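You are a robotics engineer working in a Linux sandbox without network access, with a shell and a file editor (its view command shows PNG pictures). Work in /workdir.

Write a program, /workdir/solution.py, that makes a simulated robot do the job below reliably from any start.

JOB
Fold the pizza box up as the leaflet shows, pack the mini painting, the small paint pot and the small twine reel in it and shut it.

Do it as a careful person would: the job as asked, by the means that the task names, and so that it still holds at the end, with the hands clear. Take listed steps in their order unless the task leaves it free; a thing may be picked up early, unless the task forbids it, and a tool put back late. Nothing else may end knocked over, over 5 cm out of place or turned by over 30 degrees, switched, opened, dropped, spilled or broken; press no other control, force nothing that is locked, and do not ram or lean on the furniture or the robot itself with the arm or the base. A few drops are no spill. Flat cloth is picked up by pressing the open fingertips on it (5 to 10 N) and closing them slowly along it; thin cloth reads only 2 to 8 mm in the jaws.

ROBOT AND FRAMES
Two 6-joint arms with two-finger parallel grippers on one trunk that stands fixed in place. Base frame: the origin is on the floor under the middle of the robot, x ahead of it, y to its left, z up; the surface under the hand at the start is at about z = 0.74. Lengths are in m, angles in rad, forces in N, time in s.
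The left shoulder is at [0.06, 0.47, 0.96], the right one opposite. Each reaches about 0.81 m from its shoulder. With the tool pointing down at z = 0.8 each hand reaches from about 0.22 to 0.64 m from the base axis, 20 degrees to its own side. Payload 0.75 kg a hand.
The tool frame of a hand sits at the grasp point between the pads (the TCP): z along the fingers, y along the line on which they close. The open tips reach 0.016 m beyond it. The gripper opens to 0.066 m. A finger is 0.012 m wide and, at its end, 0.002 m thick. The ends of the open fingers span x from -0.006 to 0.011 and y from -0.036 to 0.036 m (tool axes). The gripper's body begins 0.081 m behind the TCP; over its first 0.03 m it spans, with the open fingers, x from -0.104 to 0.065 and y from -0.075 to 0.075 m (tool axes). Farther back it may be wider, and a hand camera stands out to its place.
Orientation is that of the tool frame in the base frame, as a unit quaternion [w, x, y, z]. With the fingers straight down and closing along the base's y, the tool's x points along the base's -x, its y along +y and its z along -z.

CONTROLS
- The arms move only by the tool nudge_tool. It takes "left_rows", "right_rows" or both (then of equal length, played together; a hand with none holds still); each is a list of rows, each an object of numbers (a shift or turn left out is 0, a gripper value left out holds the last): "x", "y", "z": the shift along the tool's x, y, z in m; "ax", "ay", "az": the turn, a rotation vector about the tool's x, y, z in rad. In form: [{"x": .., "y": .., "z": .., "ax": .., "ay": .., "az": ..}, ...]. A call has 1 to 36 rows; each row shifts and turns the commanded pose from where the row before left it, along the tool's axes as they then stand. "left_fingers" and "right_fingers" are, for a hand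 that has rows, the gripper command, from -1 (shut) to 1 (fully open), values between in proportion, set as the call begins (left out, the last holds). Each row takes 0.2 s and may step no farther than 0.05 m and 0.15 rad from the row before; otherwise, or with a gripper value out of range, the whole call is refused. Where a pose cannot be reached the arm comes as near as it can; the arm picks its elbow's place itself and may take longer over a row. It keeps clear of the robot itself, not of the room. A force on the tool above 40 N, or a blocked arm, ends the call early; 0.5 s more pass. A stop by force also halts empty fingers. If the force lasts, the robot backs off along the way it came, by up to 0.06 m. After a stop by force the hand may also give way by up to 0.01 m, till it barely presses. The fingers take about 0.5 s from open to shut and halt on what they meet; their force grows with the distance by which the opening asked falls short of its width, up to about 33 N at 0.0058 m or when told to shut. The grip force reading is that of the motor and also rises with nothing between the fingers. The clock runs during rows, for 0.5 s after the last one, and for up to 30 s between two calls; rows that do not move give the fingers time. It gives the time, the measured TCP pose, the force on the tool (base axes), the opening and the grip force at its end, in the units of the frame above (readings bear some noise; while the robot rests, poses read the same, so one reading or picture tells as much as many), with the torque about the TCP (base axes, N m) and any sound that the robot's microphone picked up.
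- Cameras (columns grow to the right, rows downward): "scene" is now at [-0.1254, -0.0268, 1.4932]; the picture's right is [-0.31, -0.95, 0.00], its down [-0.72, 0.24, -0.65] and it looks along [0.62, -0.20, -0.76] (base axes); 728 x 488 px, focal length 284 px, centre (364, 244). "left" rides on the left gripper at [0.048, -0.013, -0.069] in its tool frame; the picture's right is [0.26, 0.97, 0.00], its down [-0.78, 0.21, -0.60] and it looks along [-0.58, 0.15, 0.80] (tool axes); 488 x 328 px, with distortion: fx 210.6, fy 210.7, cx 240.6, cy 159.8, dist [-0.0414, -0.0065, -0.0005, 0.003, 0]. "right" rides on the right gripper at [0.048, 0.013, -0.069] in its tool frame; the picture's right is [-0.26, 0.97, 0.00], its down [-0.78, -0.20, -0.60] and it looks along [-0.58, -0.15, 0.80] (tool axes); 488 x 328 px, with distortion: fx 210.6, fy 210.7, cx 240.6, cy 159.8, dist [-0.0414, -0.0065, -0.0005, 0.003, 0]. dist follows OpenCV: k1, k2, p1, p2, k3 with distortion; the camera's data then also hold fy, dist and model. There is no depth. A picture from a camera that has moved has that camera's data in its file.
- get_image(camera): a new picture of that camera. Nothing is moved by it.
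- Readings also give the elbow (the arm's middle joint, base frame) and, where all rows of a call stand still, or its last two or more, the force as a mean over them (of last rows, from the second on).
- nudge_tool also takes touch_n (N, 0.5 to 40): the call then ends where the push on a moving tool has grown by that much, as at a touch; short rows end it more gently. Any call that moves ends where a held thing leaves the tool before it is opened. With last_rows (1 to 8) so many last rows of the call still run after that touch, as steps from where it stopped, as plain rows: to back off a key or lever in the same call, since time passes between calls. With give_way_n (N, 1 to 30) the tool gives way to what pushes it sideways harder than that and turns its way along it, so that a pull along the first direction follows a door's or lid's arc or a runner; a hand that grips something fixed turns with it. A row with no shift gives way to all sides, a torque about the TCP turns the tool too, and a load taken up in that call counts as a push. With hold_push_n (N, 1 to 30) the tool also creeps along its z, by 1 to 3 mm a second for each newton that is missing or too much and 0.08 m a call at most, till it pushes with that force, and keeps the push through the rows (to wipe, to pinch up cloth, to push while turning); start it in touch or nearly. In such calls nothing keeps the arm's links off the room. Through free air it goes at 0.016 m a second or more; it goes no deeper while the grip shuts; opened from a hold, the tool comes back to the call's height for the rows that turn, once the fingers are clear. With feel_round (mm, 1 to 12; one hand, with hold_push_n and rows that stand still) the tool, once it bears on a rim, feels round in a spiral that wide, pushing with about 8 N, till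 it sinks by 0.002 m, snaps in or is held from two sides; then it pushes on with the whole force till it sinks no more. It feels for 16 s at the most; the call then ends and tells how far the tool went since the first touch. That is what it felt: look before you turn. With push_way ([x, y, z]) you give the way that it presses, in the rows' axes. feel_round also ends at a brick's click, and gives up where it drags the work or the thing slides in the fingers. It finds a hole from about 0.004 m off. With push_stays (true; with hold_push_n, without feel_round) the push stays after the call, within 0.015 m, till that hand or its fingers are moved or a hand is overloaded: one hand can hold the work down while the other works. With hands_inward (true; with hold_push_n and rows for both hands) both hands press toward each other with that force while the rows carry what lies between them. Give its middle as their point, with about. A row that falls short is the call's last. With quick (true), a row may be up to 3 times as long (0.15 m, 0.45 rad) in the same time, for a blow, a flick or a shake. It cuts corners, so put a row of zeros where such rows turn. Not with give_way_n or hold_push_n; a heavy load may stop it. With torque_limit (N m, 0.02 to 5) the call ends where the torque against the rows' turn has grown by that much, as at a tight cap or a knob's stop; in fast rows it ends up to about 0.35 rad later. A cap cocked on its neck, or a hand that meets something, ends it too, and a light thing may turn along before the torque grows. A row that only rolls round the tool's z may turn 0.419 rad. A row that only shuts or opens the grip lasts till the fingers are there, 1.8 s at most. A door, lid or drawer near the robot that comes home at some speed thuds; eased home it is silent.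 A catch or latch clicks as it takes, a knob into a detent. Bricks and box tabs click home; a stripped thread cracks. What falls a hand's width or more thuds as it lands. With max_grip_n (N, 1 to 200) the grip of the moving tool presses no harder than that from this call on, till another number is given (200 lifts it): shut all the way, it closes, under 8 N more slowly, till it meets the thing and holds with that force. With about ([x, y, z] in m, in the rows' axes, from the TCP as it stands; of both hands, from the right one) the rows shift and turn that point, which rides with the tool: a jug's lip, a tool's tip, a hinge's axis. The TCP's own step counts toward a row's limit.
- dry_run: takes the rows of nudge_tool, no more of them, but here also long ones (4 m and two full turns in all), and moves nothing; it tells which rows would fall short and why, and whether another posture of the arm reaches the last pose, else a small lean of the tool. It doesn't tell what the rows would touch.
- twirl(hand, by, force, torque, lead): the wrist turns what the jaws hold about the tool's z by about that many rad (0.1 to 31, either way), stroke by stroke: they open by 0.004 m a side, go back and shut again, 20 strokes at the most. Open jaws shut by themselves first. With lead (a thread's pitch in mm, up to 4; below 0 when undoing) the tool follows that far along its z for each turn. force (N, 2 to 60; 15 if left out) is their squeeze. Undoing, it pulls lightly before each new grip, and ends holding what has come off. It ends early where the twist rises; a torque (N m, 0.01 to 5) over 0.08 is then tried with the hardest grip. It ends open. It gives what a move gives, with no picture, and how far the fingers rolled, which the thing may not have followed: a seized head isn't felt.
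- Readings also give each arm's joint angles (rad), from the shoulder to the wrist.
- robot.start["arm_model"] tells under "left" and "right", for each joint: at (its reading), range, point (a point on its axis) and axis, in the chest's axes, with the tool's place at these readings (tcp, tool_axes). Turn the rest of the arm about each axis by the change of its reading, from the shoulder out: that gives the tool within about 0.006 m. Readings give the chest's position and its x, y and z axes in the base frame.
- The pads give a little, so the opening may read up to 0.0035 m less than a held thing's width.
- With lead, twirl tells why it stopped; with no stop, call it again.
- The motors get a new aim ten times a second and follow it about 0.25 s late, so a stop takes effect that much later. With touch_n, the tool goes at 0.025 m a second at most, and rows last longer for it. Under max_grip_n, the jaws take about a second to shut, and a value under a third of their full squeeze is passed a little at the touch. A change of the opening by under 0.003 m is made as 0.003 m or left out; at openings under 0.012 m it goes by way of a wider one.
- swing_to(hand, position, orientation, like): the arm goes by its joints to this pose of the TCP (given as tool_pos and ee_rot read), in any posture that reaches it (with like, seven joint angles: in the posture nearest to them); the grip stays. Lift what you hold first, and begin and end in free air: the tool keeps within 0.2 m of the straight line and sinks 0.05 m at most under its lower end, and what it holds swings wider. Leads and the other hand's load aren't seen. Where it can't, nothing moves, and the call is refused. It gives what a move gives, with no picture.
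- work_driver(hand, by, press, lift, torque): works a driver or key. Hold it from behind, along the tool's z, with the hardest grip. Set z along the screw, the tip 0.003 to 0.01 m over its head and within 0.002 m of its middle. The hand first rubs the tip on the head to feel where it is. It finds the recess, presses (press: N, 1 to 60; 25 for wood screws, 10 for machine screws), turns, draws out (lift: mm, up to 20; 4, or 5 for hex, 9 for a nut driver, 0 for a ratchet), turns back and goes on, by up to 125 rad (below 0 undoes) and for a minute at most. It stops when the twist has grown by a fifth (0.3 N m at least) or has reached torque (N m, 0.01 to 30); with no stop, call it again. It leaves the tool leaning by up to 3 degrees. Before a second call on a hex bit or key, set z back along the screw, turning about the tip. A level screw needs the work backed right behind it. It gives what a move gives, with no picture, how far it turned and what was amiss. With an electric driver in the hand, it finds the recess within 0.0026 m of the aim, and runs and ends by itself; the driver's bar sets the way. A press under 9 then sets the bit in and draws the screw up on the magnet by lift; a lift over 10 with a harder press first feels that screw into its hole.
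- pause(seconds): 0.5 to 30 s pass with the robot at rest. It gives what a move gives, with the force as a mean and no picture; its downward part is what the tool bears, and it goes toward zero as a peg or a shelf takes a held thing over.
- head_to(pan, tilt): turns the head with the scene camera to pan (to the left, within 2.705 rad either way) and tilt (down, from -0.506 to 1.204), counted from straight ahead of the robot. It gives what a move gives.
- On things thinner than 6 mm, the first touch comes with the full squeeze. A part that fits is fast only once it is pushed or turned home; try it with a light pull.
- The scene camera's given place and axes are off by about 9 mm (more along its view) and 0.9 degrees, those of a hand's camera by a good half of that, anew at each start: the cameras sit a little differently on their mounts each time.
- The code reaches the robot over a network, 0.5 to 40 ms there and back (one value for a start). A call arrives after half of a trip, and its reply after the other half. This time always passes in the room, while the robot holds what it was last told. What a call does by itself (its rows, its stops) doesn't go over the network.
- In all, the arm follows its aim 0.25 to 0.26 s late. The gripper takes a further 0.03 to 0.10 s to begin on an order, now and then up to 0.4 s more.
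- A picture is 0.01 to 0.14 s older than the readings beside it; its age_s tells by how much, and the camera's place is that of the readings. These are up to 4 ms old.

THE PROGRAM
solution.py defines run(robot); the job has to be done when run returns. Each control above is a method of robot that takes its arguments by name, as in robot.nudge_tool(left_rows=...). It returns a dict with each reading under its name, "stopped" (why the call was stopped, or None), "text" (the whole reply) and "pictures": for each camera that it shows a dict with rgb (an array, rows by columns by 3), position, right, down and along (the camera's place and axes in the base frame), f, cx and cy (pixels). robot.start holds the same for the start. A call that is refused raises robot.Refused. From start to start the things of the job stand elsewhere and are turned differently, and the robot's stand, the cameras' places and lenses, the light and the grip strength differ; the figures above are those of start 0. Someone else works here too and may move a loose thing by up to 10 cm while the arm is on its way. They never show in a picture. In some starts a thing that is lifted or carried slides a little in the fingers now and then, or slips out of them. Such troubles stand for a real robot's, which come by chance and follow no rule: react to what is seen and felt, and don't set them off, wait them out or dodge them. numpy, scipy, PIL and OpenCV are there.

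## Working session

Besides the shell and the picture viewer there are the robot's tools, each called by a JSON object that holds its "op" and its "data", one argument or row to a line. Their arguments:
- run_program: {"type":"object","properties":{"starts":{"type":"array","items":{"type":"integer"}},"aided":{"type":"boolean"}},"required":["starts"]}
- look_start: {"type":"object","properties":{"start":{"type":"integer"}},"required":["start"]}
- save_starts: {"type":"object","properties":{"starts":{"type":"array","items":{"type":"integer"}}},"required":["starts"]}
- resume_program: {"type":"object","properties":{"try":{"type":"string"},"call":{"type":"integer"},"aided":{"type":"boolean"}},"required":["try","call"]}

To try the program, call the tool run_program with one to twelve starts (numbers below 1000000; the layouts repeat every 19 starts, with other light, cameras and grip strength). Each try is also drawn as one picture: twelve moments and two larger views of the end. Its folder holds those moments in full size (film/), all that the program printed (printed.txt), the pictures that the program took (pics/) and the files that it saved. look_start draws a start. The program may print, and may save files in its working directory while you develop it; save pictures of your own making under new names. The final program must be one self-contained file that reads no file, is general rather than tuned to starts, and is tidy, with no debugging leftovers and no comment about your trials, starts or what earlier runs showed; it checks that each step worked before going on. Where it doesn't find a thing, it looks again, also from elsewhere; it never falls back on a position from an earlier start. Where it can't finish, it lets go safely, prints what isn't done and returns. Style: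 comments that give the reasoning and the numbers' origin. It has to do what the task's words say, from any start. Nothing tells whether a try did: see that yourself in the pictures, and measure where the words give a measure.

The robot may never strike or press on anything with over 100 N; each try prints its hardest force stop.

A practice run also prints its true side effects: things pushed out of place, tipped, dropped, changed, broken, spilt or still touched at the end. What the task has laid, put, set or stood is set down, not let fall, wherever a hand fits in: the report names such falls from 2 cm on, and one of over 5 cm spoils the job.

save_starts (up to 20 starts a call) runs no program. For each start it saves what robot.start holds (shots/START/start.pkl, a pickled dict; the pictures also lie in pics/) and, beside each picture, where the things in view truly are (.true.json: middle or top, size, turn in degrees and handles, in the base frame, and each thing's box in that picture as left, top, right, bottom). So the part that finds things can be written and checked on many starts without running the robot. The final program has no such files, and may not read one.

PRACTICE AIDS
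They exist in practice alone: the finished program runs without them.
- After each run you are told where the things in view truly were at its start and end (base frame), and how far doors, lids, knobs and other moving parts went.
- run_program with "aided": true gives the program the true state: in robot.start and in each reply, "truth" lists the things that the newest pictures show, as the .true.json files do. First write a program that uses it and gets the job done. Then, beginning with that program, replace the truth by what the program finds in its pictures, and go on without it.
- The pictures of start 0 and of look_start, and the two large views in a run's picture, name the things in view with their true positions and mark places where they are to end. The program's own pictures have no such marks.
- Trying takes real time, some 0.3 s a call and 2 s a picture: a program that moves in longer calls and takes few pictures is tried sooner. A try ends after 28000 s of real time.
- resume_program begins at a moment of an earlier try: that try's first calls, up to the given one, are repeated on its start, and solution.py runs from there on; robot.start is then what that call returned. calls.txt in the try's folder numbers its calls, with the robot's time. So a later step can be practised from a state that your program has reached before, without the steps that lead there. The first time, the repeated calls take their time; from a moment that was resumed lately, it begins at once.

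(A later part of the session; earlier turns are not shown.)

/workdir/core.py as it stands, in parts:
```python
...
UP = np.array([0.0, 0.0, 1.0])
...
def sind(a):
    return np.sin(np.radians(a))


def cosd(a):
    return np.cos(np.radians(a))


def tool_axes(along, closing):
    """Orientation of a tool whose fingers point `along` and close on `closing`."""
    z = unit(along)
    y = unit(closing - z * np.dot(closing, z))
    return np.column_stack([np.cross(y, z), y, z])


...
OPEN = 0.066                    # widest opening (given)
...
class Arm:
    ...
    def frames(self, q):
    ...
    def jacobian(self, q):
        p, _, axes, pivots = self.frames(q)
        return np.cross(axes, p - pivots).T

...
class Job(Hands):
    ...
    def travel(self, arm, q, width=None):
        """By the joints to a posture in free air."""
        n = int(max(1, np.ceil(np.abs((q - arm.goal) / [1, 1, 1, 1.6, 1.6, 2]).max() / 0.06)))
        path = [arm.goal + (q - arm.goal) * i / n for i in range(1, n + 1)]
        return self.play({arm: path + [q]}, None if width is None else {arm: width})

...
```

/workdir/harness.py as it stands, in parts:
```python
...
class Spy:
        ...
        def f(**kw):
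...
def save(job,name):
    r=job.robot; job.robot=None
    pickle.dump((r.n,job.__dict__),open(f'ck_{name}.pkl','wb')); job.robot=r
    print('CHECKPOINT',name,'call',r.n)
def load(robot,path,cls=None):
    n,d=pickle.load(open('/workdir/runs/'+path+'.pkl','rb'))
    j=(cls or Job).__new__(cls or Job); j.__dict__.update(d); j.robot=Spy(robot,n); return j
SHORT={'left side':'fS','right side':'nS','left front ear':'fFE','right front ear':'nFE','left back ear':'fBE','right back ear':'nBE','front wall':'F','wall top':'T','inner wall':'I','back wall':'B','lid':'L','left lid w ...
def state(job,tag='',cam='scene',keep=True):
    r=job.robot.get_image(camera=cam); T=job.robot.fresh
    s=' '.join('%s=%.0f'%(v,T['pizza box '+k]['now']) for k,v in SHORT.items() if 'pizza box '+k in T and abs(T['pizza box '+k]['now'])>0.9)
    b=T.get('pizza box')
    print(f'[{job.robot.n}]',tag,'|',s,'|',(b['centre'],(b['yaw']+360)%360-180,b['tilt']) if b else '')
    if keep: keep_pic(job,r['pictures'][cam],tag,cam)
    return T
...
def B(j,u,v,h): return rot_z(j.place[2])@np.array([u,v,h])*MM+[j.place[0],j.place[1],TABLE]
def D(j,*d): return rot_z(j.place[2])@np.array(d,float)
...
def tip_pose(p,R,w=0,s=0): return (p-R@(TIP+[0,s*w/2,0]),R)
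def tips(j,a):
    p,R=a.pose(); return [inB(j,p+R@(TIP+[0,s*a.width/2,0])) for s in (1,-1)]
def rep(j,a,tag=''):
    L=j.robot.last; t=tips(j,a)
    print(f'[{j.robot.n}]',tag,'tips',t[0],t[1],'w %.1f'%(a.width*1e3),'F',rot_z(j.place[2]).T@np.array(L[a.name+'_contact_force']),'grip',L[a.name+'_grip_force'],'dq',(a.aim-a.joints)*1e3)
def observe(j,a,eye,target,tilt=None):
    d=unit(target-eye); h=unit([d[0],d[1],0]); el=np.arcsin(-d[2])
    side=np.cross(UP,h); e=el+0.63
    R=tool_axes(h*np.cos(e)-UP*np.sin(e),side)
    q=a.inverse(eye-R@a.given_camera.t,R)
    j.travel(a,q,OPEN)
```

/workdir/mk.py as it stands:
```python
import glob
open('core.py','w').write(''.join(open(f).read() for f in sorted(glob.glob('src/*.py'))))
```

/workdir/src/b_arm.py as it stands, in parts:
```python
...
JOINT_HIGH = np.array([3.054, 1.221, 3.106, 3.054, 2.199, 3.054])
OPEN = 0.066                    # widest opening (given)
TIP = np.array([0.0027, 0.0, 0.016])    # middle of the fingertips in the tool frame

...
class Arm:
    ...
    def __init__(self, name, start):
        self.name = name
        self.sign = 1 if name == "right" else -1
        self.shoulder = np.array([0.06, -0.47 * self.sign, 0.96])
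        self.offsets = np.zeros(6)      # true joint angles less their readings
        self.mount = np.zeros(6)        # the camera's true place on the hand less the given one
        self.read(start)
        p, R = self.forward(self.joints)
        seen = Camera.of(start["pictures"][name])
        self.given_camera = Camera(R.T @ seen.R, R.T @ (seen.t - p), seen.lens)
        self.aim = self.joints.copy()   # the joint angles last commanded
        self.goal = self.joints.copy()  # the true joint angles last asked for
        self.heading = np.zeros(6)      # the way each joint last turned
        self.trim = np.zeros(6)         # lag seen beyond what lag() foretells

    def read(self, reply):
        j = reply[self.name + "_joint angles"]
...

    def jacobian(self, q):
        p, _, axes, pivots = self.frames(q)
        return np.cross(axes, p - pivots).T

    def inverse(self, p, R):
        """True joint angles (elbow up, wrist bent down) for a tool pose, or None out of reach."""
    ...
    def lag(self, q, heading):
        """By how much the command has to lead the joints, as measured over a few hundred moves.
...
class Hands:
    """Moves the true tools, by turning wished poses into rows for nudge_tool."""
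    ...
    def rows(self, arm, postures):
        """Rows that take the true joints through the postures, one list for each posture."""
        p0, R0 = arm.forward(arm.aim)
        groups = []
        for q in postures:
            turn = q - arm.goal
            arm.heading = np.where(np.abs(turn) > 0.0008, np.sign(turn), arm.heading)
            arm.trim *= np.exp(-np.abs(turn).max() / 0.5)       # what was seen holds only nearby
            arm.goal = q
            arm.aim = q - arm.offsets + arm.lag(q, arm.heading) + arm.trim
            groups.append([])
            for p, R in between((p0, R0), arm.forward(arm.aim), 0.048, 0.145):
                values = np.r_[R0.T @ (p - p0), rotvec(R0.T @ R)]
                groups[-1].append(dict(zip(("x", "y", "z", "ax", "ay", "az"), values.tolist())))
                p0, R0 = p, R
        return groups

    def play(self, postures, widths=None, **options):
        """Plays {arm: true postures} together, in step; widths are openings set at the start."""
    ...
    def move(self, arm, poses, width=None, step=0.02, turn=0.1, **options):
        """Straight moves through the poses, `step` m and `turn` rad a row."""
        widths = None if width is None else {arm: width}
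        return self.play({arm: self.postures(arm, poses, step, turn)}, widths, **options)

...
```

View /workdir/runs/012_start12/sheet.png

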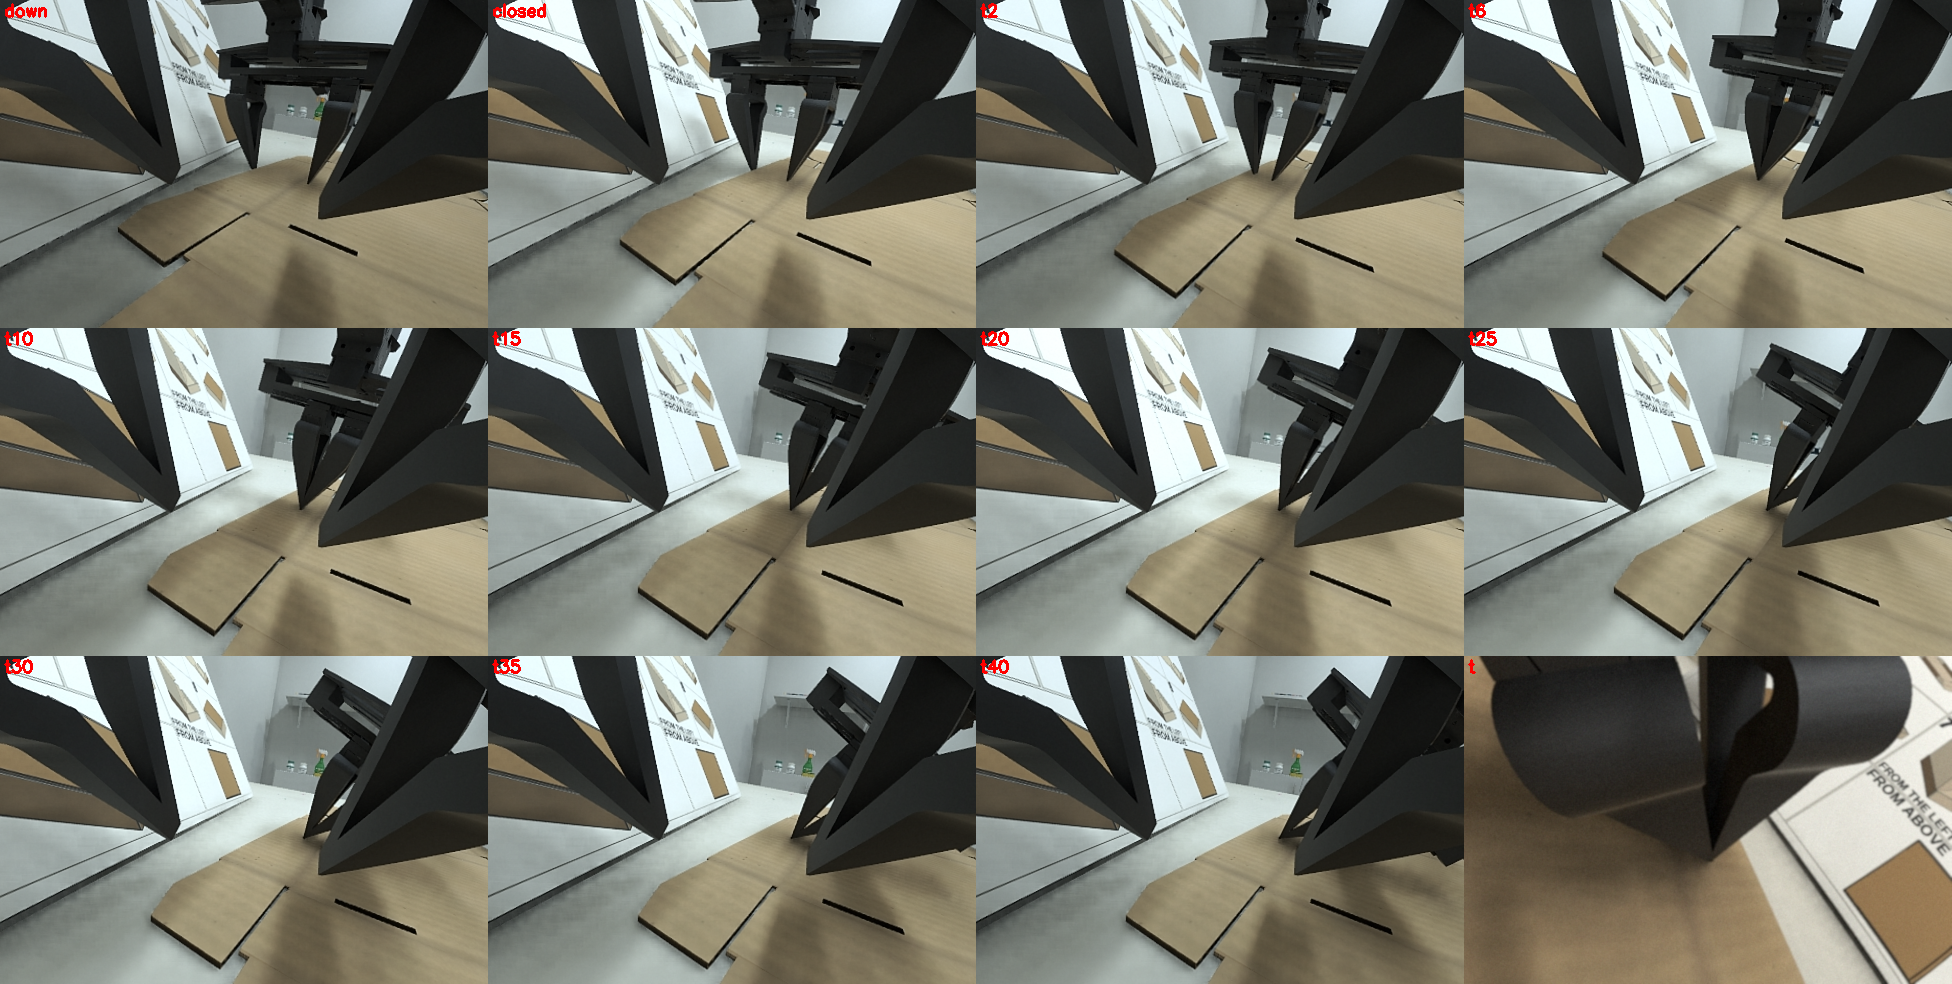

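```bash
cd /workdir && cat >> harness.py <<'EOF'

_play=Hands.play
def _logged(self,postures,widths=None,**o):
    ok=_play(self,postures,widths,**o); L=self.robot.last
    if ok and 'out of reach' not in L['text'] and 'hold_push_n' not in o and not getattr(self.robot,'lost',0):
        with open('log.txt','a') as f:
            for a in postures: f.write(' '.join(map(str,[a.sign,*a.aim,*a.joints,*L[a.name+'_contact_force'],*L[a.name+'_ft_torque'],*a.heading]))+'\n')
    else: self.robot.lost=1
    return ok
Hands.play=_logged
_ga=Spy.__getattr__
Spy.lost=0
EOF
cat > solution.py <<'EOF'
import sys; sys.path.insert(0,'/workdir')
from harness import *
def run(robot):
    j=load(robot,'008_start12/ck_cal'); a=j.arms['right']; l=j.arms['left']
    observe(j,l,B(j,40,200,70),B(j,115,0,10))
    def R_(t): return tool_axes(D(j,sind(t),0,-cosd(t)),D(j,-1,0,0))   # -y finger is the outer (far) one
    R=R_(-2.3); w=0.063; ua=81; h=-8
    j.travel(a,a.inverse(*tip_pose(B(j,ua,0,60),R,w,1)),w)
    j.move(a,[tip_pose(B(j,ua,0,8),R,w,1)],step=0.01); rep(j,a,'above')
    j.move(a,[tip_pose(B(j,ua,0,h),R,w,1)],step=0.003); rep(j,a,'down')
    state(j,'down','left')
    j.play({a:[a.goal]*10},{a:0},max_grip_n=4); rep(j,a,'closed')
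    state(j,'closed','left')
    j.play({a:[a.goal]*3}); rep(j,a,'closed')
    ua=tips(j,a)[0][0]; w=a.width
    for t in (2,6,10,15,20,25,30,35,40):
        j.move(a,[tip_pose(B(j,ua,0,h),R_(t),w,1)]); rep(j,a,'t%d'%t)
        state(j,'t%d'%t,'left')
    state(j,'t','right')
EOF
```

```text
(no output)
```

{"op": "resume_program", "data": {
  "try": "008_start12",
  "call": 34,
  "aided": true
}}

```text
start 12: the program ran to its end; ended at 108 s after 27 calls; force stops 0; side effects: none; picture: runs/013_start12/film.png
truly, at the start (base frame, m): pizza box middle [0.368, -0.109, 0.741], turned 165.0 degrees; mini painting middle [0.455, 0.193, 0.752], turned -92.0 degrees; pizza box inside top [0.367, -0.11, 0.743], turned 165.0 degrees; small paint pot middle [0.365, 0.197, 0.754], turned -92.0 degrees; small twine reel middle [0.288, 0.199, 0.754], turned -92.0 degrees; pizza box right side middle [0.256, -0.079, 0.741], turned to 0.0 degrees (shut 90.0, open 0.0); pizza box right front ear middle [0.287, 0.039, 0.741], turned to -0.0 degrees (shut 90.0, open 0.0); pizza box front wall middle [0.399, 0.008, 0.741], turned to -0.0 degrees (shut 90.0, open 0.0); pizza box right back ear middle [0.226, -0.196, 0.741], turned to 0.0 degrees (shut 90.0, open 0.0); pizza box wall top middle [0.406, 0.034, 0.741], turned to -0.0 degrees (shut 90.0, open 0.0); pizza box inner wall middle [0.412, 0.06, 0.741], turned to 0.0 degrees (shut 90.0, open 0.0); pizza box back wall middle [0.337, -0.226, 0.741], turned to -0.0 degrees (shut 90.0, open 0.0); pizza box left side middle [0.48, -0.138, 0.741], turned to 0.0 degrees (shut 90.0, open 0.0); pizza box left front ear middle [0.511, -0.02, 0.741], turned to -0.0 degrees (shut 90.0, open 0.0); pizza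 box left back ear middle [0.449, -0.255, 0.741], turned to 0.0 degrees (shut 90.0, open 0.0); kit tray middle [0.375, 0.196, 0.745], turned -92.0 degrees
truly, at the end (base frame, m): pizza box middle [0.384, -0.11, 0.741], turned 167.0 degrees; mini painting middle [0.455, 0.193, 0.752], turned -92.0 degrees; small paint pot middle [0.365, 0.197, 0.754], turned -92.0 degrees; small twine reel middle [0.288, 0.199, 0.754], turned -92.0 degrees; pizza box left side middle [0.497, -0.135, 0.742], turned to 0.0 degrees (shut 90.0, open 0.0); pizza box left front ear middle [0.523, -0.015, 0.742], turned to 0.3 degrees (shut 90.0, open 0.0); pizza box front wall middle [0.41, 0.008, 0.742], turned to 0.0 degrees (shut 90.0, open 0.0); pizza box wall top middle [0.416, 0.035, 0.742], turned to 0.0 degrees (shut 90.0, open 0.0); pizza box inner wall middle [0.422, 0.061, 0.742], turned to -0.0 degrees (shut 90.0, open 0.0); pizza box left back ear middle [0.47, -0.252, 0.742], turned to 0.1 degrees (shut 90.0, open 0.0); pizza box back wall middle [0.357, -0.228, 0.741], turned to 0.0 degrees (shut 90.0, open 0.0); box leaflet middle [0.646, -0.112, 0.873], turned -87.0 degrees; pizza box right front ear middle [0.298, 0.035, 0.742], turned to 0.0 degrees (shut 90.0, open 0.0); pizza box right side middle [0.271, -0.085, 0.742], turned to 0.0 degrees (shut 90.0, open 0.0); pizza box right back ear middle [0.245, -0.202, 0.742], turned to 0.1 degrees (shut 90.0, open 0.0); kit tray middle [0.375, 0.196, 0.745], turned -92.0 degrees
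truly, parts that move: pizza box right side turns from 90 (shut) to 0 (open) degrees: 0 at the start, 0 to 0 on the way, 0 at the end; pizza box right front ear turns from 90 (shut) to 0 (open) degrees: -0 at the start, -0 to -0 on the way, 0 at the end; pizza box front wall turns from 90 (shut) to 0 (open) degrees: -0 at the start, -0 to -0 on the way, 0 at the end; pizza box right back ear turns from 90 (shut) to 0 (open) degrees: 0 at the start, 0 to 0.1 on the way, 0.1 at the end; pizza box wall top turns from 90 (shut) to 0 (open) degrees: -0 at the start, -0 to -0 on the way, 0 at the end; pizza box inner wall turns from 90 (shut) to 0 (open) degrees: 0 at the start, 0 to 0 on the way, -0 at the end; pizza box back wall turns from 90 (shut) to 0 (open) degrees: -0 at the start, -0 to 0.1 on the way, 0 at the end; pizza box left side turns from 90 (shut) to 0 (open) degrees: 0 at the start, 0 to 0.2 on the way, 0 at the end
[37] above tips [82.  -0.   7.8] [144.9   0.2   5.5] w 62.9 F [-0.2  0.9  2.3] grip 0.0 dq [ 2.1 -8.5  4.3  1.3 -4.3 -2. ]
[38] down tips [82.6  0.7  4.2] [146.    1.6   2.1] w 63.5 F [-5.  -7.6 22. ] grip 2.4 dq [  3.   16.7   0.1  -1.2 -17.2  10.9]
[39] down |  | ([0.368, -0.108, 0.741], -15.0, 0)
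[40] closed tips [82.7  1.1  4.2] [146.5   2.4   2.1] w 63.9 F [-5.2 -7.7 20.8] grip 2.5 dq [  2.8  15.4   2.8  -1.2 -17.2  15.9]
[41] closed |  | ([0.369, -0.108, 0.741], -15.0, 0)
[42] closed tips [83.1  1.1  4.1] [146.5   2.3   2. ] w 63.5 F [-6.  -7.2 21.2] grip 1.8 dq [  3.2  15.    3.3  -1.2 -17.2  15.9]
[43] t2 tips [89.6  5.9  4.1] [143.7   6.5   6.6] w 54.2 F [3.7 6.6 6.9] grip 0.7 dq [ -1.5 -21.   15.8  -3.9 -16.2  11.9]
[44] t2 |  | ([0.377, -0.105, 0.741], -15.0, 0)
[45] t6 tips [93.6  7.2  4.4] [134.8   7.7   9.1] w 41.5 F [2.8 6.7 6.9] grip 1.0 dq [ -5.6 -21.5  14.9  -5.7 -15.5   8.9]
[46] t6 |  | ([0.379, -0.105, 0.741], -14.0, 0)
[47] t10 tips [98.5  8.   4.7] [125.9   8.1   9.7] w 27.9 F [2.  7.2 4.9] grip 1.2 dq [ -7.9 -23.7  13.9  -8.5 -13.5   2.2]
[48] t10 |  | ([0.381, -0.106, 0.741], -14.0, 0)
[49] t15 tips [102.7   8.6   5. ] [118.8   8.8   9.3] w 16.7 F [2.4 9.5 1. ] grip 0.9 dq [ -8.7 -30.3  18.6 -13.1 -13.7  10. ]
[50] t15 |  | ([0.383, -0.108, 0.741], -13.0, 0)
[51] t20 tips [112.8   4.3   4.8] [112.8   4.3   4.8] w 0.0 F [ 3.8  5.5 -3.5] grip 7.2 dq [ -0.8 -34.8   8.2  -5.2   0.3   9.9]
[52] t20 |  | ([0.384, -0.109, 0.741], -13.0, 0)
[53] t25 tips [112.7   1.    5. ] [112.7   1.    5. ] w 0.0 F [ 4.8  9.4 -5.4] grip 7.5 dq [  5.2 -39.3  11.5 -15.3  -8.3  18.4]
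[54] t25 |  | ([0.384, -0.11, 0.741], -13.0, 0)
[55] t30 tips [110.    0.8   6.9] [110.    0.8   6.9] w 0.0 F [ 4.3 10.  -5.1] grip 7.2 dq [  2.6 -36.4   3.6  -9.3  -1.5  15.8]
[56] t30 |  | ([0.384, -0.11, 0.741], -13.0, 0)
[57] t35 tips [108.5   3.9  11.7] [108.5   3.9  11.7] w 0.0 F [ 2.8  6.5 -4.6] grip 7.5 dq [ -0.8 -36.   12.7 -10.4   0.9   8.1]
[58] t35 |  | ([0.384, -0.11, 0.741], -13.0, 0)
[59] t40 tips [107.1   1.1  11.9] [107.1   1.1  11.9] w 0.0 F [1.1 1.5 2.1] grip 7.1 dq [ 3.  -5.7  1.2 -3.8 10.3  3. ]
[60] t40 |  | ([0.384, -0.11, 0.741], -13.0, 0)
[61] t |  | ([0.384, -0.11, 0.741], -13.0, 0)
```

```bash
cd /workdir && cat > solution.py <<'EOF'
import sys; sys.path.insert(0,'/workdir')
from harness import *
def run(robot):
    j=load(robot,'008_start12/ck_cal'); a=j.arms['right']; l=j.arms['left']
    Rl=tool_axes(D(j,0,-sind(35),-cosd(35)),D(j,1,0,0))
    j.travel(l,l.inverse(*tip_pose(B(j,20,80,50),Rl)),OPEN)
    j.move(l,[tip_pose(B(j,20,80,8),Rl)],step=0.01); rep(j,l,'above')
    j.move(l,[tip_pose(B(j,20,80,-8),Rl)],step=0.004); rep(j,l,'hold')
    save(j,'hold')
    def R_(t): return tool_axes(D(j,sind(t),0,-cosd(t)),D(j,-1,0,0))   # -y finger is the outer (far) one
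    R=R_(-8); w=OPEN; v=-40
    j.travel(a,a.inverse(*tip_pose(B(j,146,v,60),R,w,-1)),w)
    j.move(a,[tip_pose(B(j,146,v,8),R,w,-1)],step=0.01); rep(j,a,'above')
    j.move(a,[tip_pose(B(j,146,v,-1),R,w,-1)],step=0.003); rep(j,a,'down')
    state(j,'down','left')
    j.move(a,[tip_pose(B(j,133,v,-1),R,w,-1)],step=0.003); rep(j,a,'in')
    state(j,'in','left')
    for t in (5,10,20,30,40,50,60,75,90):
        r=42
        j.move(a,[tip_pose(B(j,91.7+r*cosd(t),v,r*sind(t)),R,w,-1)],step=0.003); rep(j,a,'t%d'%t)
        state(j,'t%d'%t,'left')
    save(j,'up')
    state(j,'t','right')
EOF
```

```text
(no output)
```

{"op": "resume_program", "data": {
  "try": "008_start12",
  "call": 34,
  "aided": true
}}

```text
start 12: the program ran to its end; ended at 106 s after 28 calls; force stops 0; side effects: kit box is still touched; picture: runs/014_start12/film.png
truly, at the start (base frame, m): pizza box middle [0.368, -0.109, 0.741], turned 165.0 degrees; mini painting middle [0.455, 0.193, 0.752], turned -92.0 degrees; pizza box inside top [0.367, -0.11, 0.743], turned 165.0 degrees; small paint pot middle [0.365, 0.197, 0.754], turned -92.0 degrees; small twine reel middle [0.288, 0.199, 0.754], turned -92.0 degrees; pizza box right side middle [0.256, -0.079, 0.741], turned to 0.0 degrees (shut 90.0, open 0.0); pizza box right front ear middle [0.287, 0.039, 0.741], turned to -0.0 degrees (shut 90.0, open 0.0); pizza box front wall middle [0.399, 0.008, 0.741], turned to -0.0 degrees (shut 90.0, open 0.0); pizza box right back ear middle [0.226, -0.196, 0.741], turned to 0.0 degrees (shut 90.0, open 0.0); pizza box wall top middle [0.406, 0.034, 0.741], turned to -0.0 degrees (shut 90.0, open 0.0); pizza box inner wall middle [0.412, 0.06, 0.741], turned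 to 0.0 degrees (shut 90.0, open 0.0); pizza box back wall middle [0.337, -0.226, 0.741], turned to -0.0 degrees (shut 90.0, open 0.0); pizza box left side middle [0.48, -0.138, 0.741], turned to 0.0 degrees (shut 90.0, open 0.0); pizza box left front ear middle [0.511, -0.02, 0.741], turned to -0.0 degrees (shut 90.0, open 0.0); pizza box left back ear middle [0.449, -0.255, 0.741], turned to 0.0 degrees (shut 90.0, open 0.0); kit tray middle [0.375, 0.196, 0.745], turned -92.0 degrees
truly, at the end (base frame, m): pizza box middle [0.367, -0.115, 0.741], turned 164.0 degrees; mini painting middle [0.455, 0.193, 0.752], turned -92.0 degrees; pizza box inside top [0.366, -0.116, 0.743], turned 164.0 degrees; small paint pot middle [0.365, 0.197, 0.754], turned -92.0 degrees; small twine reel middle [0.288, 0.199, 0.754], turned -92.0 degrees; pizza box front wall middle [0.401, 0.001, 0.742], turned to 0.1 degrees (shut 90.0, open 0.0); pizza box wall top middle [0.409, 0.027, 0.742], turned to -0.0 degrees (shut 90.0, open 0.0); pizza box left side middle [0.478, -0.148, 0.742], turned to 1.0 degrees (shut 90.0, open 0.0); pizza box inner wall middle [0.417, 0.053, 0.742], turned to -0.0 degrees (shut 90.0, open 0.0); pizza box left front ear middle [0.512, -0.03, 0.742], turned to 0.0 degrees (shut 90.0, open 0.0); pizza box left back ear middle [0.444, -0.263, 0.742], turned to 0.0 degrees (shut 90.0, open 0.0); pizza box back wall middle [0.333, -0.23, 0.741], turned to -0.0 degrees (shut 90.0, open 0.0); pizza box right front ear middle [0.291, 0.036, 0.742], turned to 0.1 degrees (shut 90.0, open 0.0); pizza box right side middle [0.256, -0.082, 0.742], turned to 0.0 degrees (shut 90.0, open 0.0); pizza box right back ear middle [0.222, -0.197, 0.742], turned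 to 0.0 degrees (shut 90.0, open 0.0); pizza box left lid wing middle [0.4, -0.374, 0.742], turned to 0.0 degrees (shut 90.0, open 0.0)
truly, parts that move: pizza box right side turns from 90 (shut) to 0 (open) degrees: 0 at the start, 0 to 0 on the way, 0 at the end; pizza box right front ear turns from 90 (shut) to 0 (open) degrees: -0 at the start, -0 to 0.1 on the way, 0.1 at the end; pizza box front wall turns from 90 (shut) to 0 (open) degrees: -0 at the start, -0 to 0.1 on the way, 0.1 at the end; pizza box right back ear turns from 90 (shut) to 0 (open) degrees: 0 at the start, 0 to 0 on the way, 0 at the end; pizza box wall top turns from 90 (shut) to 0 (open) degrees: -0 at the start, -0 to -0 on the way, -0 at the end; pizza box inner wall turns from 90 (shut) to 0 (open) degrees: 0 at the start, 0 to 0 on the way, -0 at the end; pizza box back wall turns from 90 (shut) to 0 (open) degrees: -0 at the start, -0.1 to -0 on the way, -0 at the end; pizza box left side turns from 90 (shut) to 0 (open) degrees: 0 at the start, 0 to 3.1 on the way, 1 at the end
[36] above tips [53.1 77.   9.1] [-12.8  77.6   8.6] w 66.0 F [-3.5  2.4  3. ] grip 0.1 dq [  1.4 -10.8  -3.4  -5.   -6.4  -1.8]
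[37] hold tips [56.6 75.   7.2] [-9.4 74.6  6.6] w 66.0 F [-9.6  7.1 15.6] grip 0.1 dq [ -2.   11.5  -5.9  10.4 -11.9   6. ]
CHECKPOINT hold call 37
[39] above tips [ 78.8 -38.7  17.5] [144.2 -38.5   8.4] w 66.0 F [2.3 0.9 3.6] grip 0.1 dq [-1.5 -3.9 -2.3  1.4 -0.8 -3.1]
[40] down tips [ 79.  -39.1  10.9] [143.7 -39.2   1.8] w 65.4 F [-1.  -0.4  8.4] grip 0.0 dq [-1.2  1.3 -3.7  2.3 -5.9 -7.2]
[41] down |  | ([0.37, -0.113, 0.741], -15.0, 0)
[42] in tips [ 75.6 -41.6  10.4] [141.  -42.1   1.9] w 66.0 F [11.   9.8 -3. ] grip 0.1 dq [ 15.8 -32.    6.    5.9   1.3   6.8]
[43] in |  | ([0.369, -0.114, 0.741], -15.0, 0)
[44] t5 tips [ 74.8 -42.9  12.4] [140.2 -43.8   3.4] w 66.0 F [ 2.8 -1.  -5.7] grip 0.1 dq [ 15.8 -40.1  -4.5   6.2   0.8   1.4]
[45] t5 | fS=2 | ([0.368, -0.114, 0.742], -16.0, 0)
[46] t10 tips [ 73.4 -44.6  13.9] [138.7 -45.9   4.8] w 66.0 F [10.3  7.9 -6.4] grip 0.1 dq [ 16.9 -39.7   0.5   5.9   6.9  -2.1]
[47] t10 | fS=3 | ([0.367, -0.114, 0.742], -16.0, 0)
[48] t20 tips [ 65.1 -39.   22.4] [130.4 -39.   13.2] w 66.0 F [ 8.1  8.9 -4.2] grip 0.0 dq [ -0.5 -39.1   4.8   4.7   2.7  -0.2]
[49] t20 | fS=1 | ([0.367, -0.115, 0.742], -16.0, 0)
[50] t30 tips [ 63.3 -39.8  28.7] [128.6 -39.9  19.6] w 66.0 F [ 8.5  9.1 -4.9] grip 0.1 dq [  2.5 -39.1   4.2   4.7   4.5   2.1]
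[51] t30 | fS=1 | ([0.367, -0.115, 0.741], -16.0, 0)
[52] t40 tips [ 58.6 -41.7  34.6] [123.9 -41.7  25.4] w 66.0 F [ 7.2  8.2 -5.3] grip 0.0 dq [  3.9 -35.6  -3.3   5.2   6.1   3.6]
[53] t40 | fS=1 | ([0.367, -0.115, 0.741], -16.0, 0)
[54] t50 tips [ 54.2 -40.   40.4] [119.5 -40.3  31.2] w 66.0 F [ 7.3  9.1 -4.4] grip 0.1 dq [  3.7 -38.7   5.7   3.9   1.5   0.1]
[55] t50 | fS=1 | ([0.367, -0.115, 0.741], -16.0, 0)
[56] t60 tips [ 47.7 -39.5  43.9] [113.  -39.6  34.8] w 66.0 F [ 7.4  8.6 -3.9] grip 0.0 dq [  1.7 -39.9   6.2   5.   -4.8  -0.4]
[57] t60 | fS=1 | ([0.367, -0.115, 0.741], -16.0, 0)
[58] t75 tips [ 37.6 -40.6  48.2] [103.  -40.8  39.1] w 66.0 F [ 7.1  9.5 -3.5] grip 0.1 dq [  2.4 -36.9   1.4   7.1  -3.   -1.6]
[59] t75 | fS=1 | ([0.367, -0.115, 0.741], -16.0, 0)
[60] t90 tips [ 27.  -40.7  49.9] [ 92.4 -40.9  40.9] w 66.0 F [ 7.7  9.7 -2.9] grip 0.1 dq [  2.  -36.9   3.6   9.8  -5.6  -3.1]
[61] t90 | fS=1 | ([0.367, -0.115, 0.741], -16.0, 0)
CHECKPOINT up call 61
[62] t | fS=1 | ([0.367, -0.115, 0.741], -16.0, 0)
```

View /workdir/runs/014_start12/sheet.png

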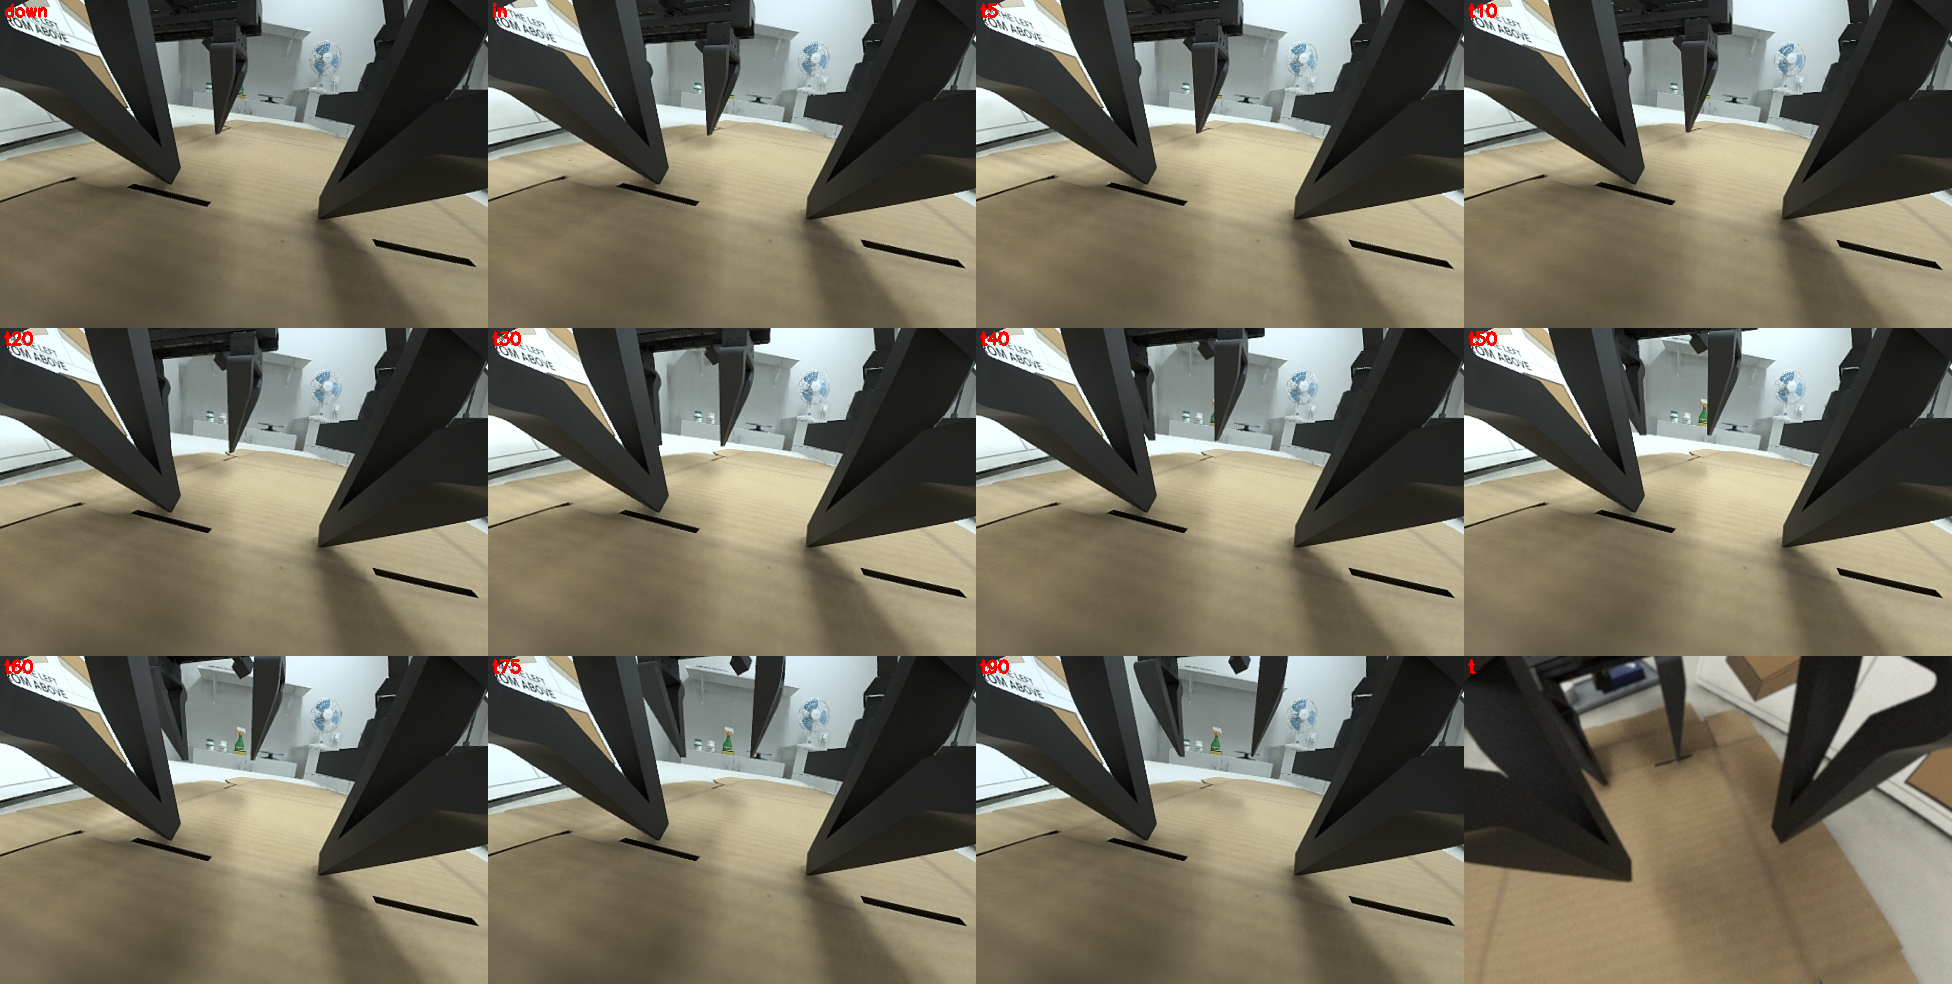

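```bash
cd /workdir && cat > tk.py <<'EOF'
import glob,pickle,numpy as np
from core import *
np.set_printoptions(precision=3,suppress=True,linewidth=200)
n,d=pickle.load(open('runs/008_start12/ck_cal.pkl','rb'))
L=np.vstack([np.atleast_2d(np.loadtxt(f)) for f in glob.glob('runs/*/log.txt')]);print(L.shape)
X=[];Y=[];G=[]
for r in L:
    a=d['arms']['right' if r[0]>0 else 'left']; aim,q,F,T=r[1:7],r[7:13],r[13:16],r[16:19]
    p,R,ax,pv=a.frames(q); J=np.vstack([a.jacobian(q),ax.T])
    X.append(aim-q);Y.append(-J.T@np.r_[F,T])
    out=np.hypot(*(np.array([pv[2],pv[3],p])-a.shoulder)[:,:2].T)
    G.append(np.r_[out@[6.9,7.8,3.4]])
X,Y,G=map(np.array,(X,Y,G))
for k in range(6):
    A=np.column_stack([X[:,k],np.ones(len(X))]+([G] if k==1 else []))
    c=np.linalg.lstsq(A,Y[:,k],rcond=None)[0]; print(k,c,'res',np.std(A@c-Y[:,k]),'sd',Y[:,k].std())
for x,y in list(zip(X,Y))[:40]: print(x*1e3,y)
EOF
python3 tk.py
```

```text
(31, 25)
0 [95.887 -0.14 ] res 0.5396709738584516 sd 0.7677301746222581
1 [137.04    7.914  -0.44 ] res 1.8449560920948032 sd 3.0534682347652606
2 [184.931   1.076] res 1.508388310851969 sd 1.9523546085476604
3 [14.813  0.063] res 0.2044920125013732 sd 0.2285612111520221
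4 [128.339   1.121] res 1.5875796285361714 sd 1.8594841703237925
5 [ 3.446 -0.004] res 0.06513262768943959 sd 0.06902422725137249
[  3.869 -12.98   -4.067  -7.745  -4.762   2.266] [ 0.902  0.871 -0.972 -0.056 -1.151 -0.043]
[  6.484 -13.709  -4.225   1.817  -2.452  -0.037] [ 0.453 -1.012 -3.029 -0.058 -2.26  -0.053]
[ 2.055 -8.498  4.306  1.32  -4.305 -1.991] [-0.417  1.142  0.588 -0.04  -0.103  0.043]
[  3.027  16.699   0.126  -1.175 -17.214  10.863] [ 0.193  9.181  1.921 -0.185 -2.691  0.134]
[  2.777  15.413   2.754  -1.175 -17.214  15.863] [ 0.073  8.577  1.606 -0.223 -2.651  0.192]
[  3.155  14.957   3.306  -1.175 -17.214  15.863] [-0.412  8.8    1.716 -0.416 -2.643  0.182]
[ -1.512 -20.994  15.782  -3.902 -16.185  11.866] [-0.553  4.756  3.945 -0.199  1.069  0.039]
[ -5.612 -21.47   14.889  -5.715 -15.536   8.895] [-0.893  4.733  3.959 -0.175  1.128  0.019]
[ -7.924 -23.687  13.861  -8.455 -13.517   2.195] [-1.292  3.674  3.5   -0.245  1.172 -0.073]
[ -8.719 -30.339  18.608 -13.126 -13.65    9.955] [-1.806  2.162  3.422 -0.186  1.723 -0.055]
[ -0.831 -34.8     8.205  -5.174   0.268   9.899] [-0.072 -0.398  1.61   0.079  1.324 -0.052]
[  5.173 -39.264  11.513 -15.329  -8.301  18.383] [-0.707 -0.947  2.204  0.139  1.664 -0.035]
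[  2.586 -36.405   3.564  -9.29   -1.451  15.768] [-1.054 -0.735  2.405  0.223  1.686 -0.03 ]
[ -0.815 -36.014  12.665 -10.416   0.944   8.075] [-0.847 -0.919  1.452  0.117  1.462 -0.036]
[ 2.966 -5.711  1.187 -3.751 10.306  2.993] [-0.051  1.536  1.305  0.286  0.291 -0.062]
[  2.585 -16.928   1.537 -12.434  -6.934   8.704] [ 1.115  0.16  -1.833 -0.17  -1.629 -0.034]
[  1.414 -10.752  -3.366  -5.042  -6.403  -1.768] [ 0.434  0.824 -0.521 -0.048 -0.858 -0.035]
[ -2.013  11.541  -5.902  10.396 -11.893   6.034] [ 0.837  6.565  0.781  0.655 -2.344  0.131]
[ -1.365 -12.036  -6.563   1.678  -4.029  -2.038] [ 0.083 -0.882 -2.865  0.041 -2.042  0.   ]
[-1.549 -3.942 -2.264  1.363 -0.764 -3.066] [0.542 2.031 1.409 0.272 0.159 0.029]
[-1.194  1.279 -3.746  2.266 -5.905 -7.229] [-0.226  3.842  1.462 -0.021 -0.553 -0.091]
[ 15.837 -32.048   5.968   5.899   1.286   6.808] [1.11  1.32  4.403 0.274 2.851 0.006]
[ 15.816 -40.086  -4.542   6.216   0.84    1.397] [ 1.461 -2.358 -0.693  0.493  0.609 -0.022]
[ 16.919 -39.652   0.473   5.94    6.853  -2.143] [ 1.464 -0.544  3.144  0.402  2.786 -0.019]
[ -0.547 -39.132   4.843   4.665   2.718  -0.189] [0.359 0.396 3.439 0.13  2.676 0.047]
[  2.474 -39.076   4.183   4.75    4.525   2.08 ] [0.488 0.059 3.402 0.179 2.776 0.036]
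[  3.861 -35.586  -3.295   5.178   6.133   3.561] [ 0.25  -0.562  2.672  0.128  2.377  0.039]
[  3.747 -38.707   5.681   3.932   1.485   0.112] [0.088 0.015 3.182 0.078 2.57  0.03 ]
[  1.731 -39.948   6.249   4.99   -4.798  -0.445] [ 0.341 -0.202  2.824  0.061  2.117  0.02 ]
[  2.397 -36.894   1.423   7.102  -2.976  -1.599] [ 0.057  0.054  3.133 -0.039  2.21   0.019]
[  1.969 -36.916   3.58    9.766  -5.636  -3.14 ] [0.326 0.417 3.518 0.076 2.303 0.027]
```

```bash
cd /workdir && cat > tk.py <<'EOF'
import glob,pickle,numpy as np
from core import *
np.set_printoptions(precision=3,suppress=True,linewidth=200)
n,d=pickle.load(open('runs/008_start12/ck_cal.pkl','rb'))
L=np.vstack([np.atleast_2d(np.loadtxt(f)) for f in glob.glob('runs/*/log.txt')]);print(L.shape)
for lam in (0,0.02,0.05,0.1,0.2,0.3,0.5,1,2):
  A=[];Y=[]
  for r in L:
    a=d['arms']['right' if r[0]>0 else 'left']; aim,q,F,T=r[1:7],r[7:13],r[13:16],r[16:19]
    p,R,ax,pv=a.frames(q); J=a.jacobian(q)
    out=np.hypot(*(np.array([pv[2],pv[3],p])-a.shoulder)[:,:2].T)
    W=np.diag([1,1,1,lam,lam,lam])
    P=-np.linalg.pinv(W@J.T)@W
    dq=aim-q
    A.append(np.column_stack([P*dq,P[:,1]*(out@[6.9,7.8,3.4]),P[:,2],P[:,4]]));Y.append(F)
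  A=np.vstack(A);Y=np.concatenate(Y);c=np.linalg.lstsq(A,Y,rcond=None)[0];print(lam,c,np.std(A@c-Y))
EOF
python3 tk.py
```

```text
(31, 25)
0 [ 84.575 156.078  56.872  -0.      0.      0.      0.677   1.642   0.   ] 3.141567381586493
0.02 [    33.221    117.25     137.256 934957.69  283516.107     -0.         0.546      1.96     130.636] 2.6753516525567123
0.05 [    33.218    117.349    137.527 149694.67   45462.412      0.         0.547      1.959     22.284] 2.675250349122782
0.1 [   33.205   117.702   138.496 37513.595 11454.827     0.        0.548     1.954     6.808] 2.6749005082229
0.2 [  33.17   119.087  142.39  9465.889 2953.257    0.       0.553    1.933    2.95 ] 2.6736805267134556
0.3 [  33.155  121.303  148.944 4268.276 1379.374   -0.       0.56     1.897    2.249] 2.6722303382237445
0.5 [  33.422  127.699  170.402 1598.102  574.749    0.       0.582    1.776    1.92 ] 2.6714366281669495
1 [ 37.705 148.701 277.647 449.267 237.649  -0.      0.66    1.195   1.764] 2.700637233158172
2 [ 52.185 194.718 692.377 154.444 141.105   0.      0.757   0.39    1.169] 2.8889694480190116
```

```bash
cd /workdir && python3 - <<'EOF'
s=open('src/b_arm.py').read()
s=s.replace('''OPEN = 0.066 ''','''STIFFNESS = np.array([50.0, 290.0, 240.0, 78.0, 45.0, 15.0])   # N m/rad, from pressing on the table
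OPEN = 0.066 ''')
s=s.replace('''TIP = np.array([0.0027, 0.0, 0.016]) ''','''TIP = np.array([0.0027, 0.0, 0.017]) ''')
s=s.replace('''    def jacobian(self, q):
        p, _, axes, pivots = self.frames(q)
        return np.cross(axes, p - pivots).T
''','''    def jacobian(self, q, point=np.zeros(3)):
        p, R, axes, pivots = self.frames(q)
        return np.cross(axes, p + R @ point - pivots).T
''')
s=s.replace('''        self.trim = np.zeros(6)         # lag seen beyond what lag() foretells
''','''        self.trim = np.zeros(6)         # lag seen beyond what lag() foretells
        self.strain = np.zeros(6)       # what the command adds in order to push
''')
s=s.replace('''        for q in postures:
            turn = q - arm.goal
''','''        for q in postures:
            q, strain = q if isinstance(q, tuple) else (q, np.zeros(6))
            turn = q + strain - arm.goal - arm.strain
            arm.strain = strain
''')
s=s.replace("arm.aim = q - arm.offsets + arm.lag(q, arm.heading) + arm.trim","arm.aim = q + strain - arm.offsets + arm.lag(q, arm.heading) + arm.trim")
open('src/b_arm.py','w').write(s)
h=open('harness.py').read()
h=h.replace("j.robot=Spy(robot,n); return j","j.robot=Spy(robot,n)\n    for a in j.arms.values(): a.__dict__.setdefault('strain',np.zeros(6))\n    return j")
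h=h.replace("Hands.play=_logged","")
h+='''
def pushing(a,p,R,F,w=0,s=0):
    q=a.inverse(*tip_pose(p,R,w,s))
    return q,(a.jacobian(q,TIP+[0,s*w/2,0]).T@F)/STIFFNESS
'''
open('harness.py','w').write(h)
EOF
python3 mk.py
cat > solution.py <<'EOF'
import sys; sys.path.insert(0,'/workdir')
from harness import *
def run(robot):
    j=load(robot,'008_start12/ck_cal'); a=j.arms['right']; l=j.arms['left']
    Rl=tool_axes(D(j,0,-sind(35),-cosd(35)),D(j,1,0,0))
    j.travel(l,l.inverse(*tip_pose(B(j,-10,70,50),Rl)),OPEN)
    j.move(l,[tip_pose(B(j,-10,70,8),Rl)],step=0.01); rep(j,l,'above')
    j.play({l:[pushing(l,B(j,-10,70,5.8),Rl,-UP*f) for f in (0,4,8,12,16,20)]}); rep(j,l,'hold')
    save(j,'hold')
    def R_(t): return tool_axes(D(j,sind(t),0,-cosd(t)),D(j,-1,0,0))   # -y finger is the outer (far) one
    R=R_(-8); w=OPEN; v=-20
    j.travel(a,a.inverse(*tip_pose(B(j,146,v,60),R,w,-1)),w)
    j.move(a,[tip_pose(B(j,146,v,8),R,w,-1)],step=0.01); rep(j,a,'above')
    j.move(a,[tip_pose(B(j,146,v,-2),R,w,-1)],step=0.003); rep(j,a,'down')
    state(j,'down','left')
    j.play({a:[pushing(a,B(j,139.6,v,0),R,D(j,-f,0,-2),w,-1) for f in (0,2,4,6,8)]}); rep(j,a,'in')
    state(j,'in','left')
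    for t in (4,8,12,20,30,40,50):
        r=48
        j.play({a:[pushing(a,B(j,91.7+r*cosd(t),v,r*sind(t)),R,D(j,-8*cosd(t)-sind(t),0,-8*sind(t)+cosd(t)),w,-1)]}); rep(j,a,'t%d'%t)
        state(j,'t%d'%t,'left')
    save(j,'up')
    state(j,'t','right')
EOF
```

```text
(no output)
```

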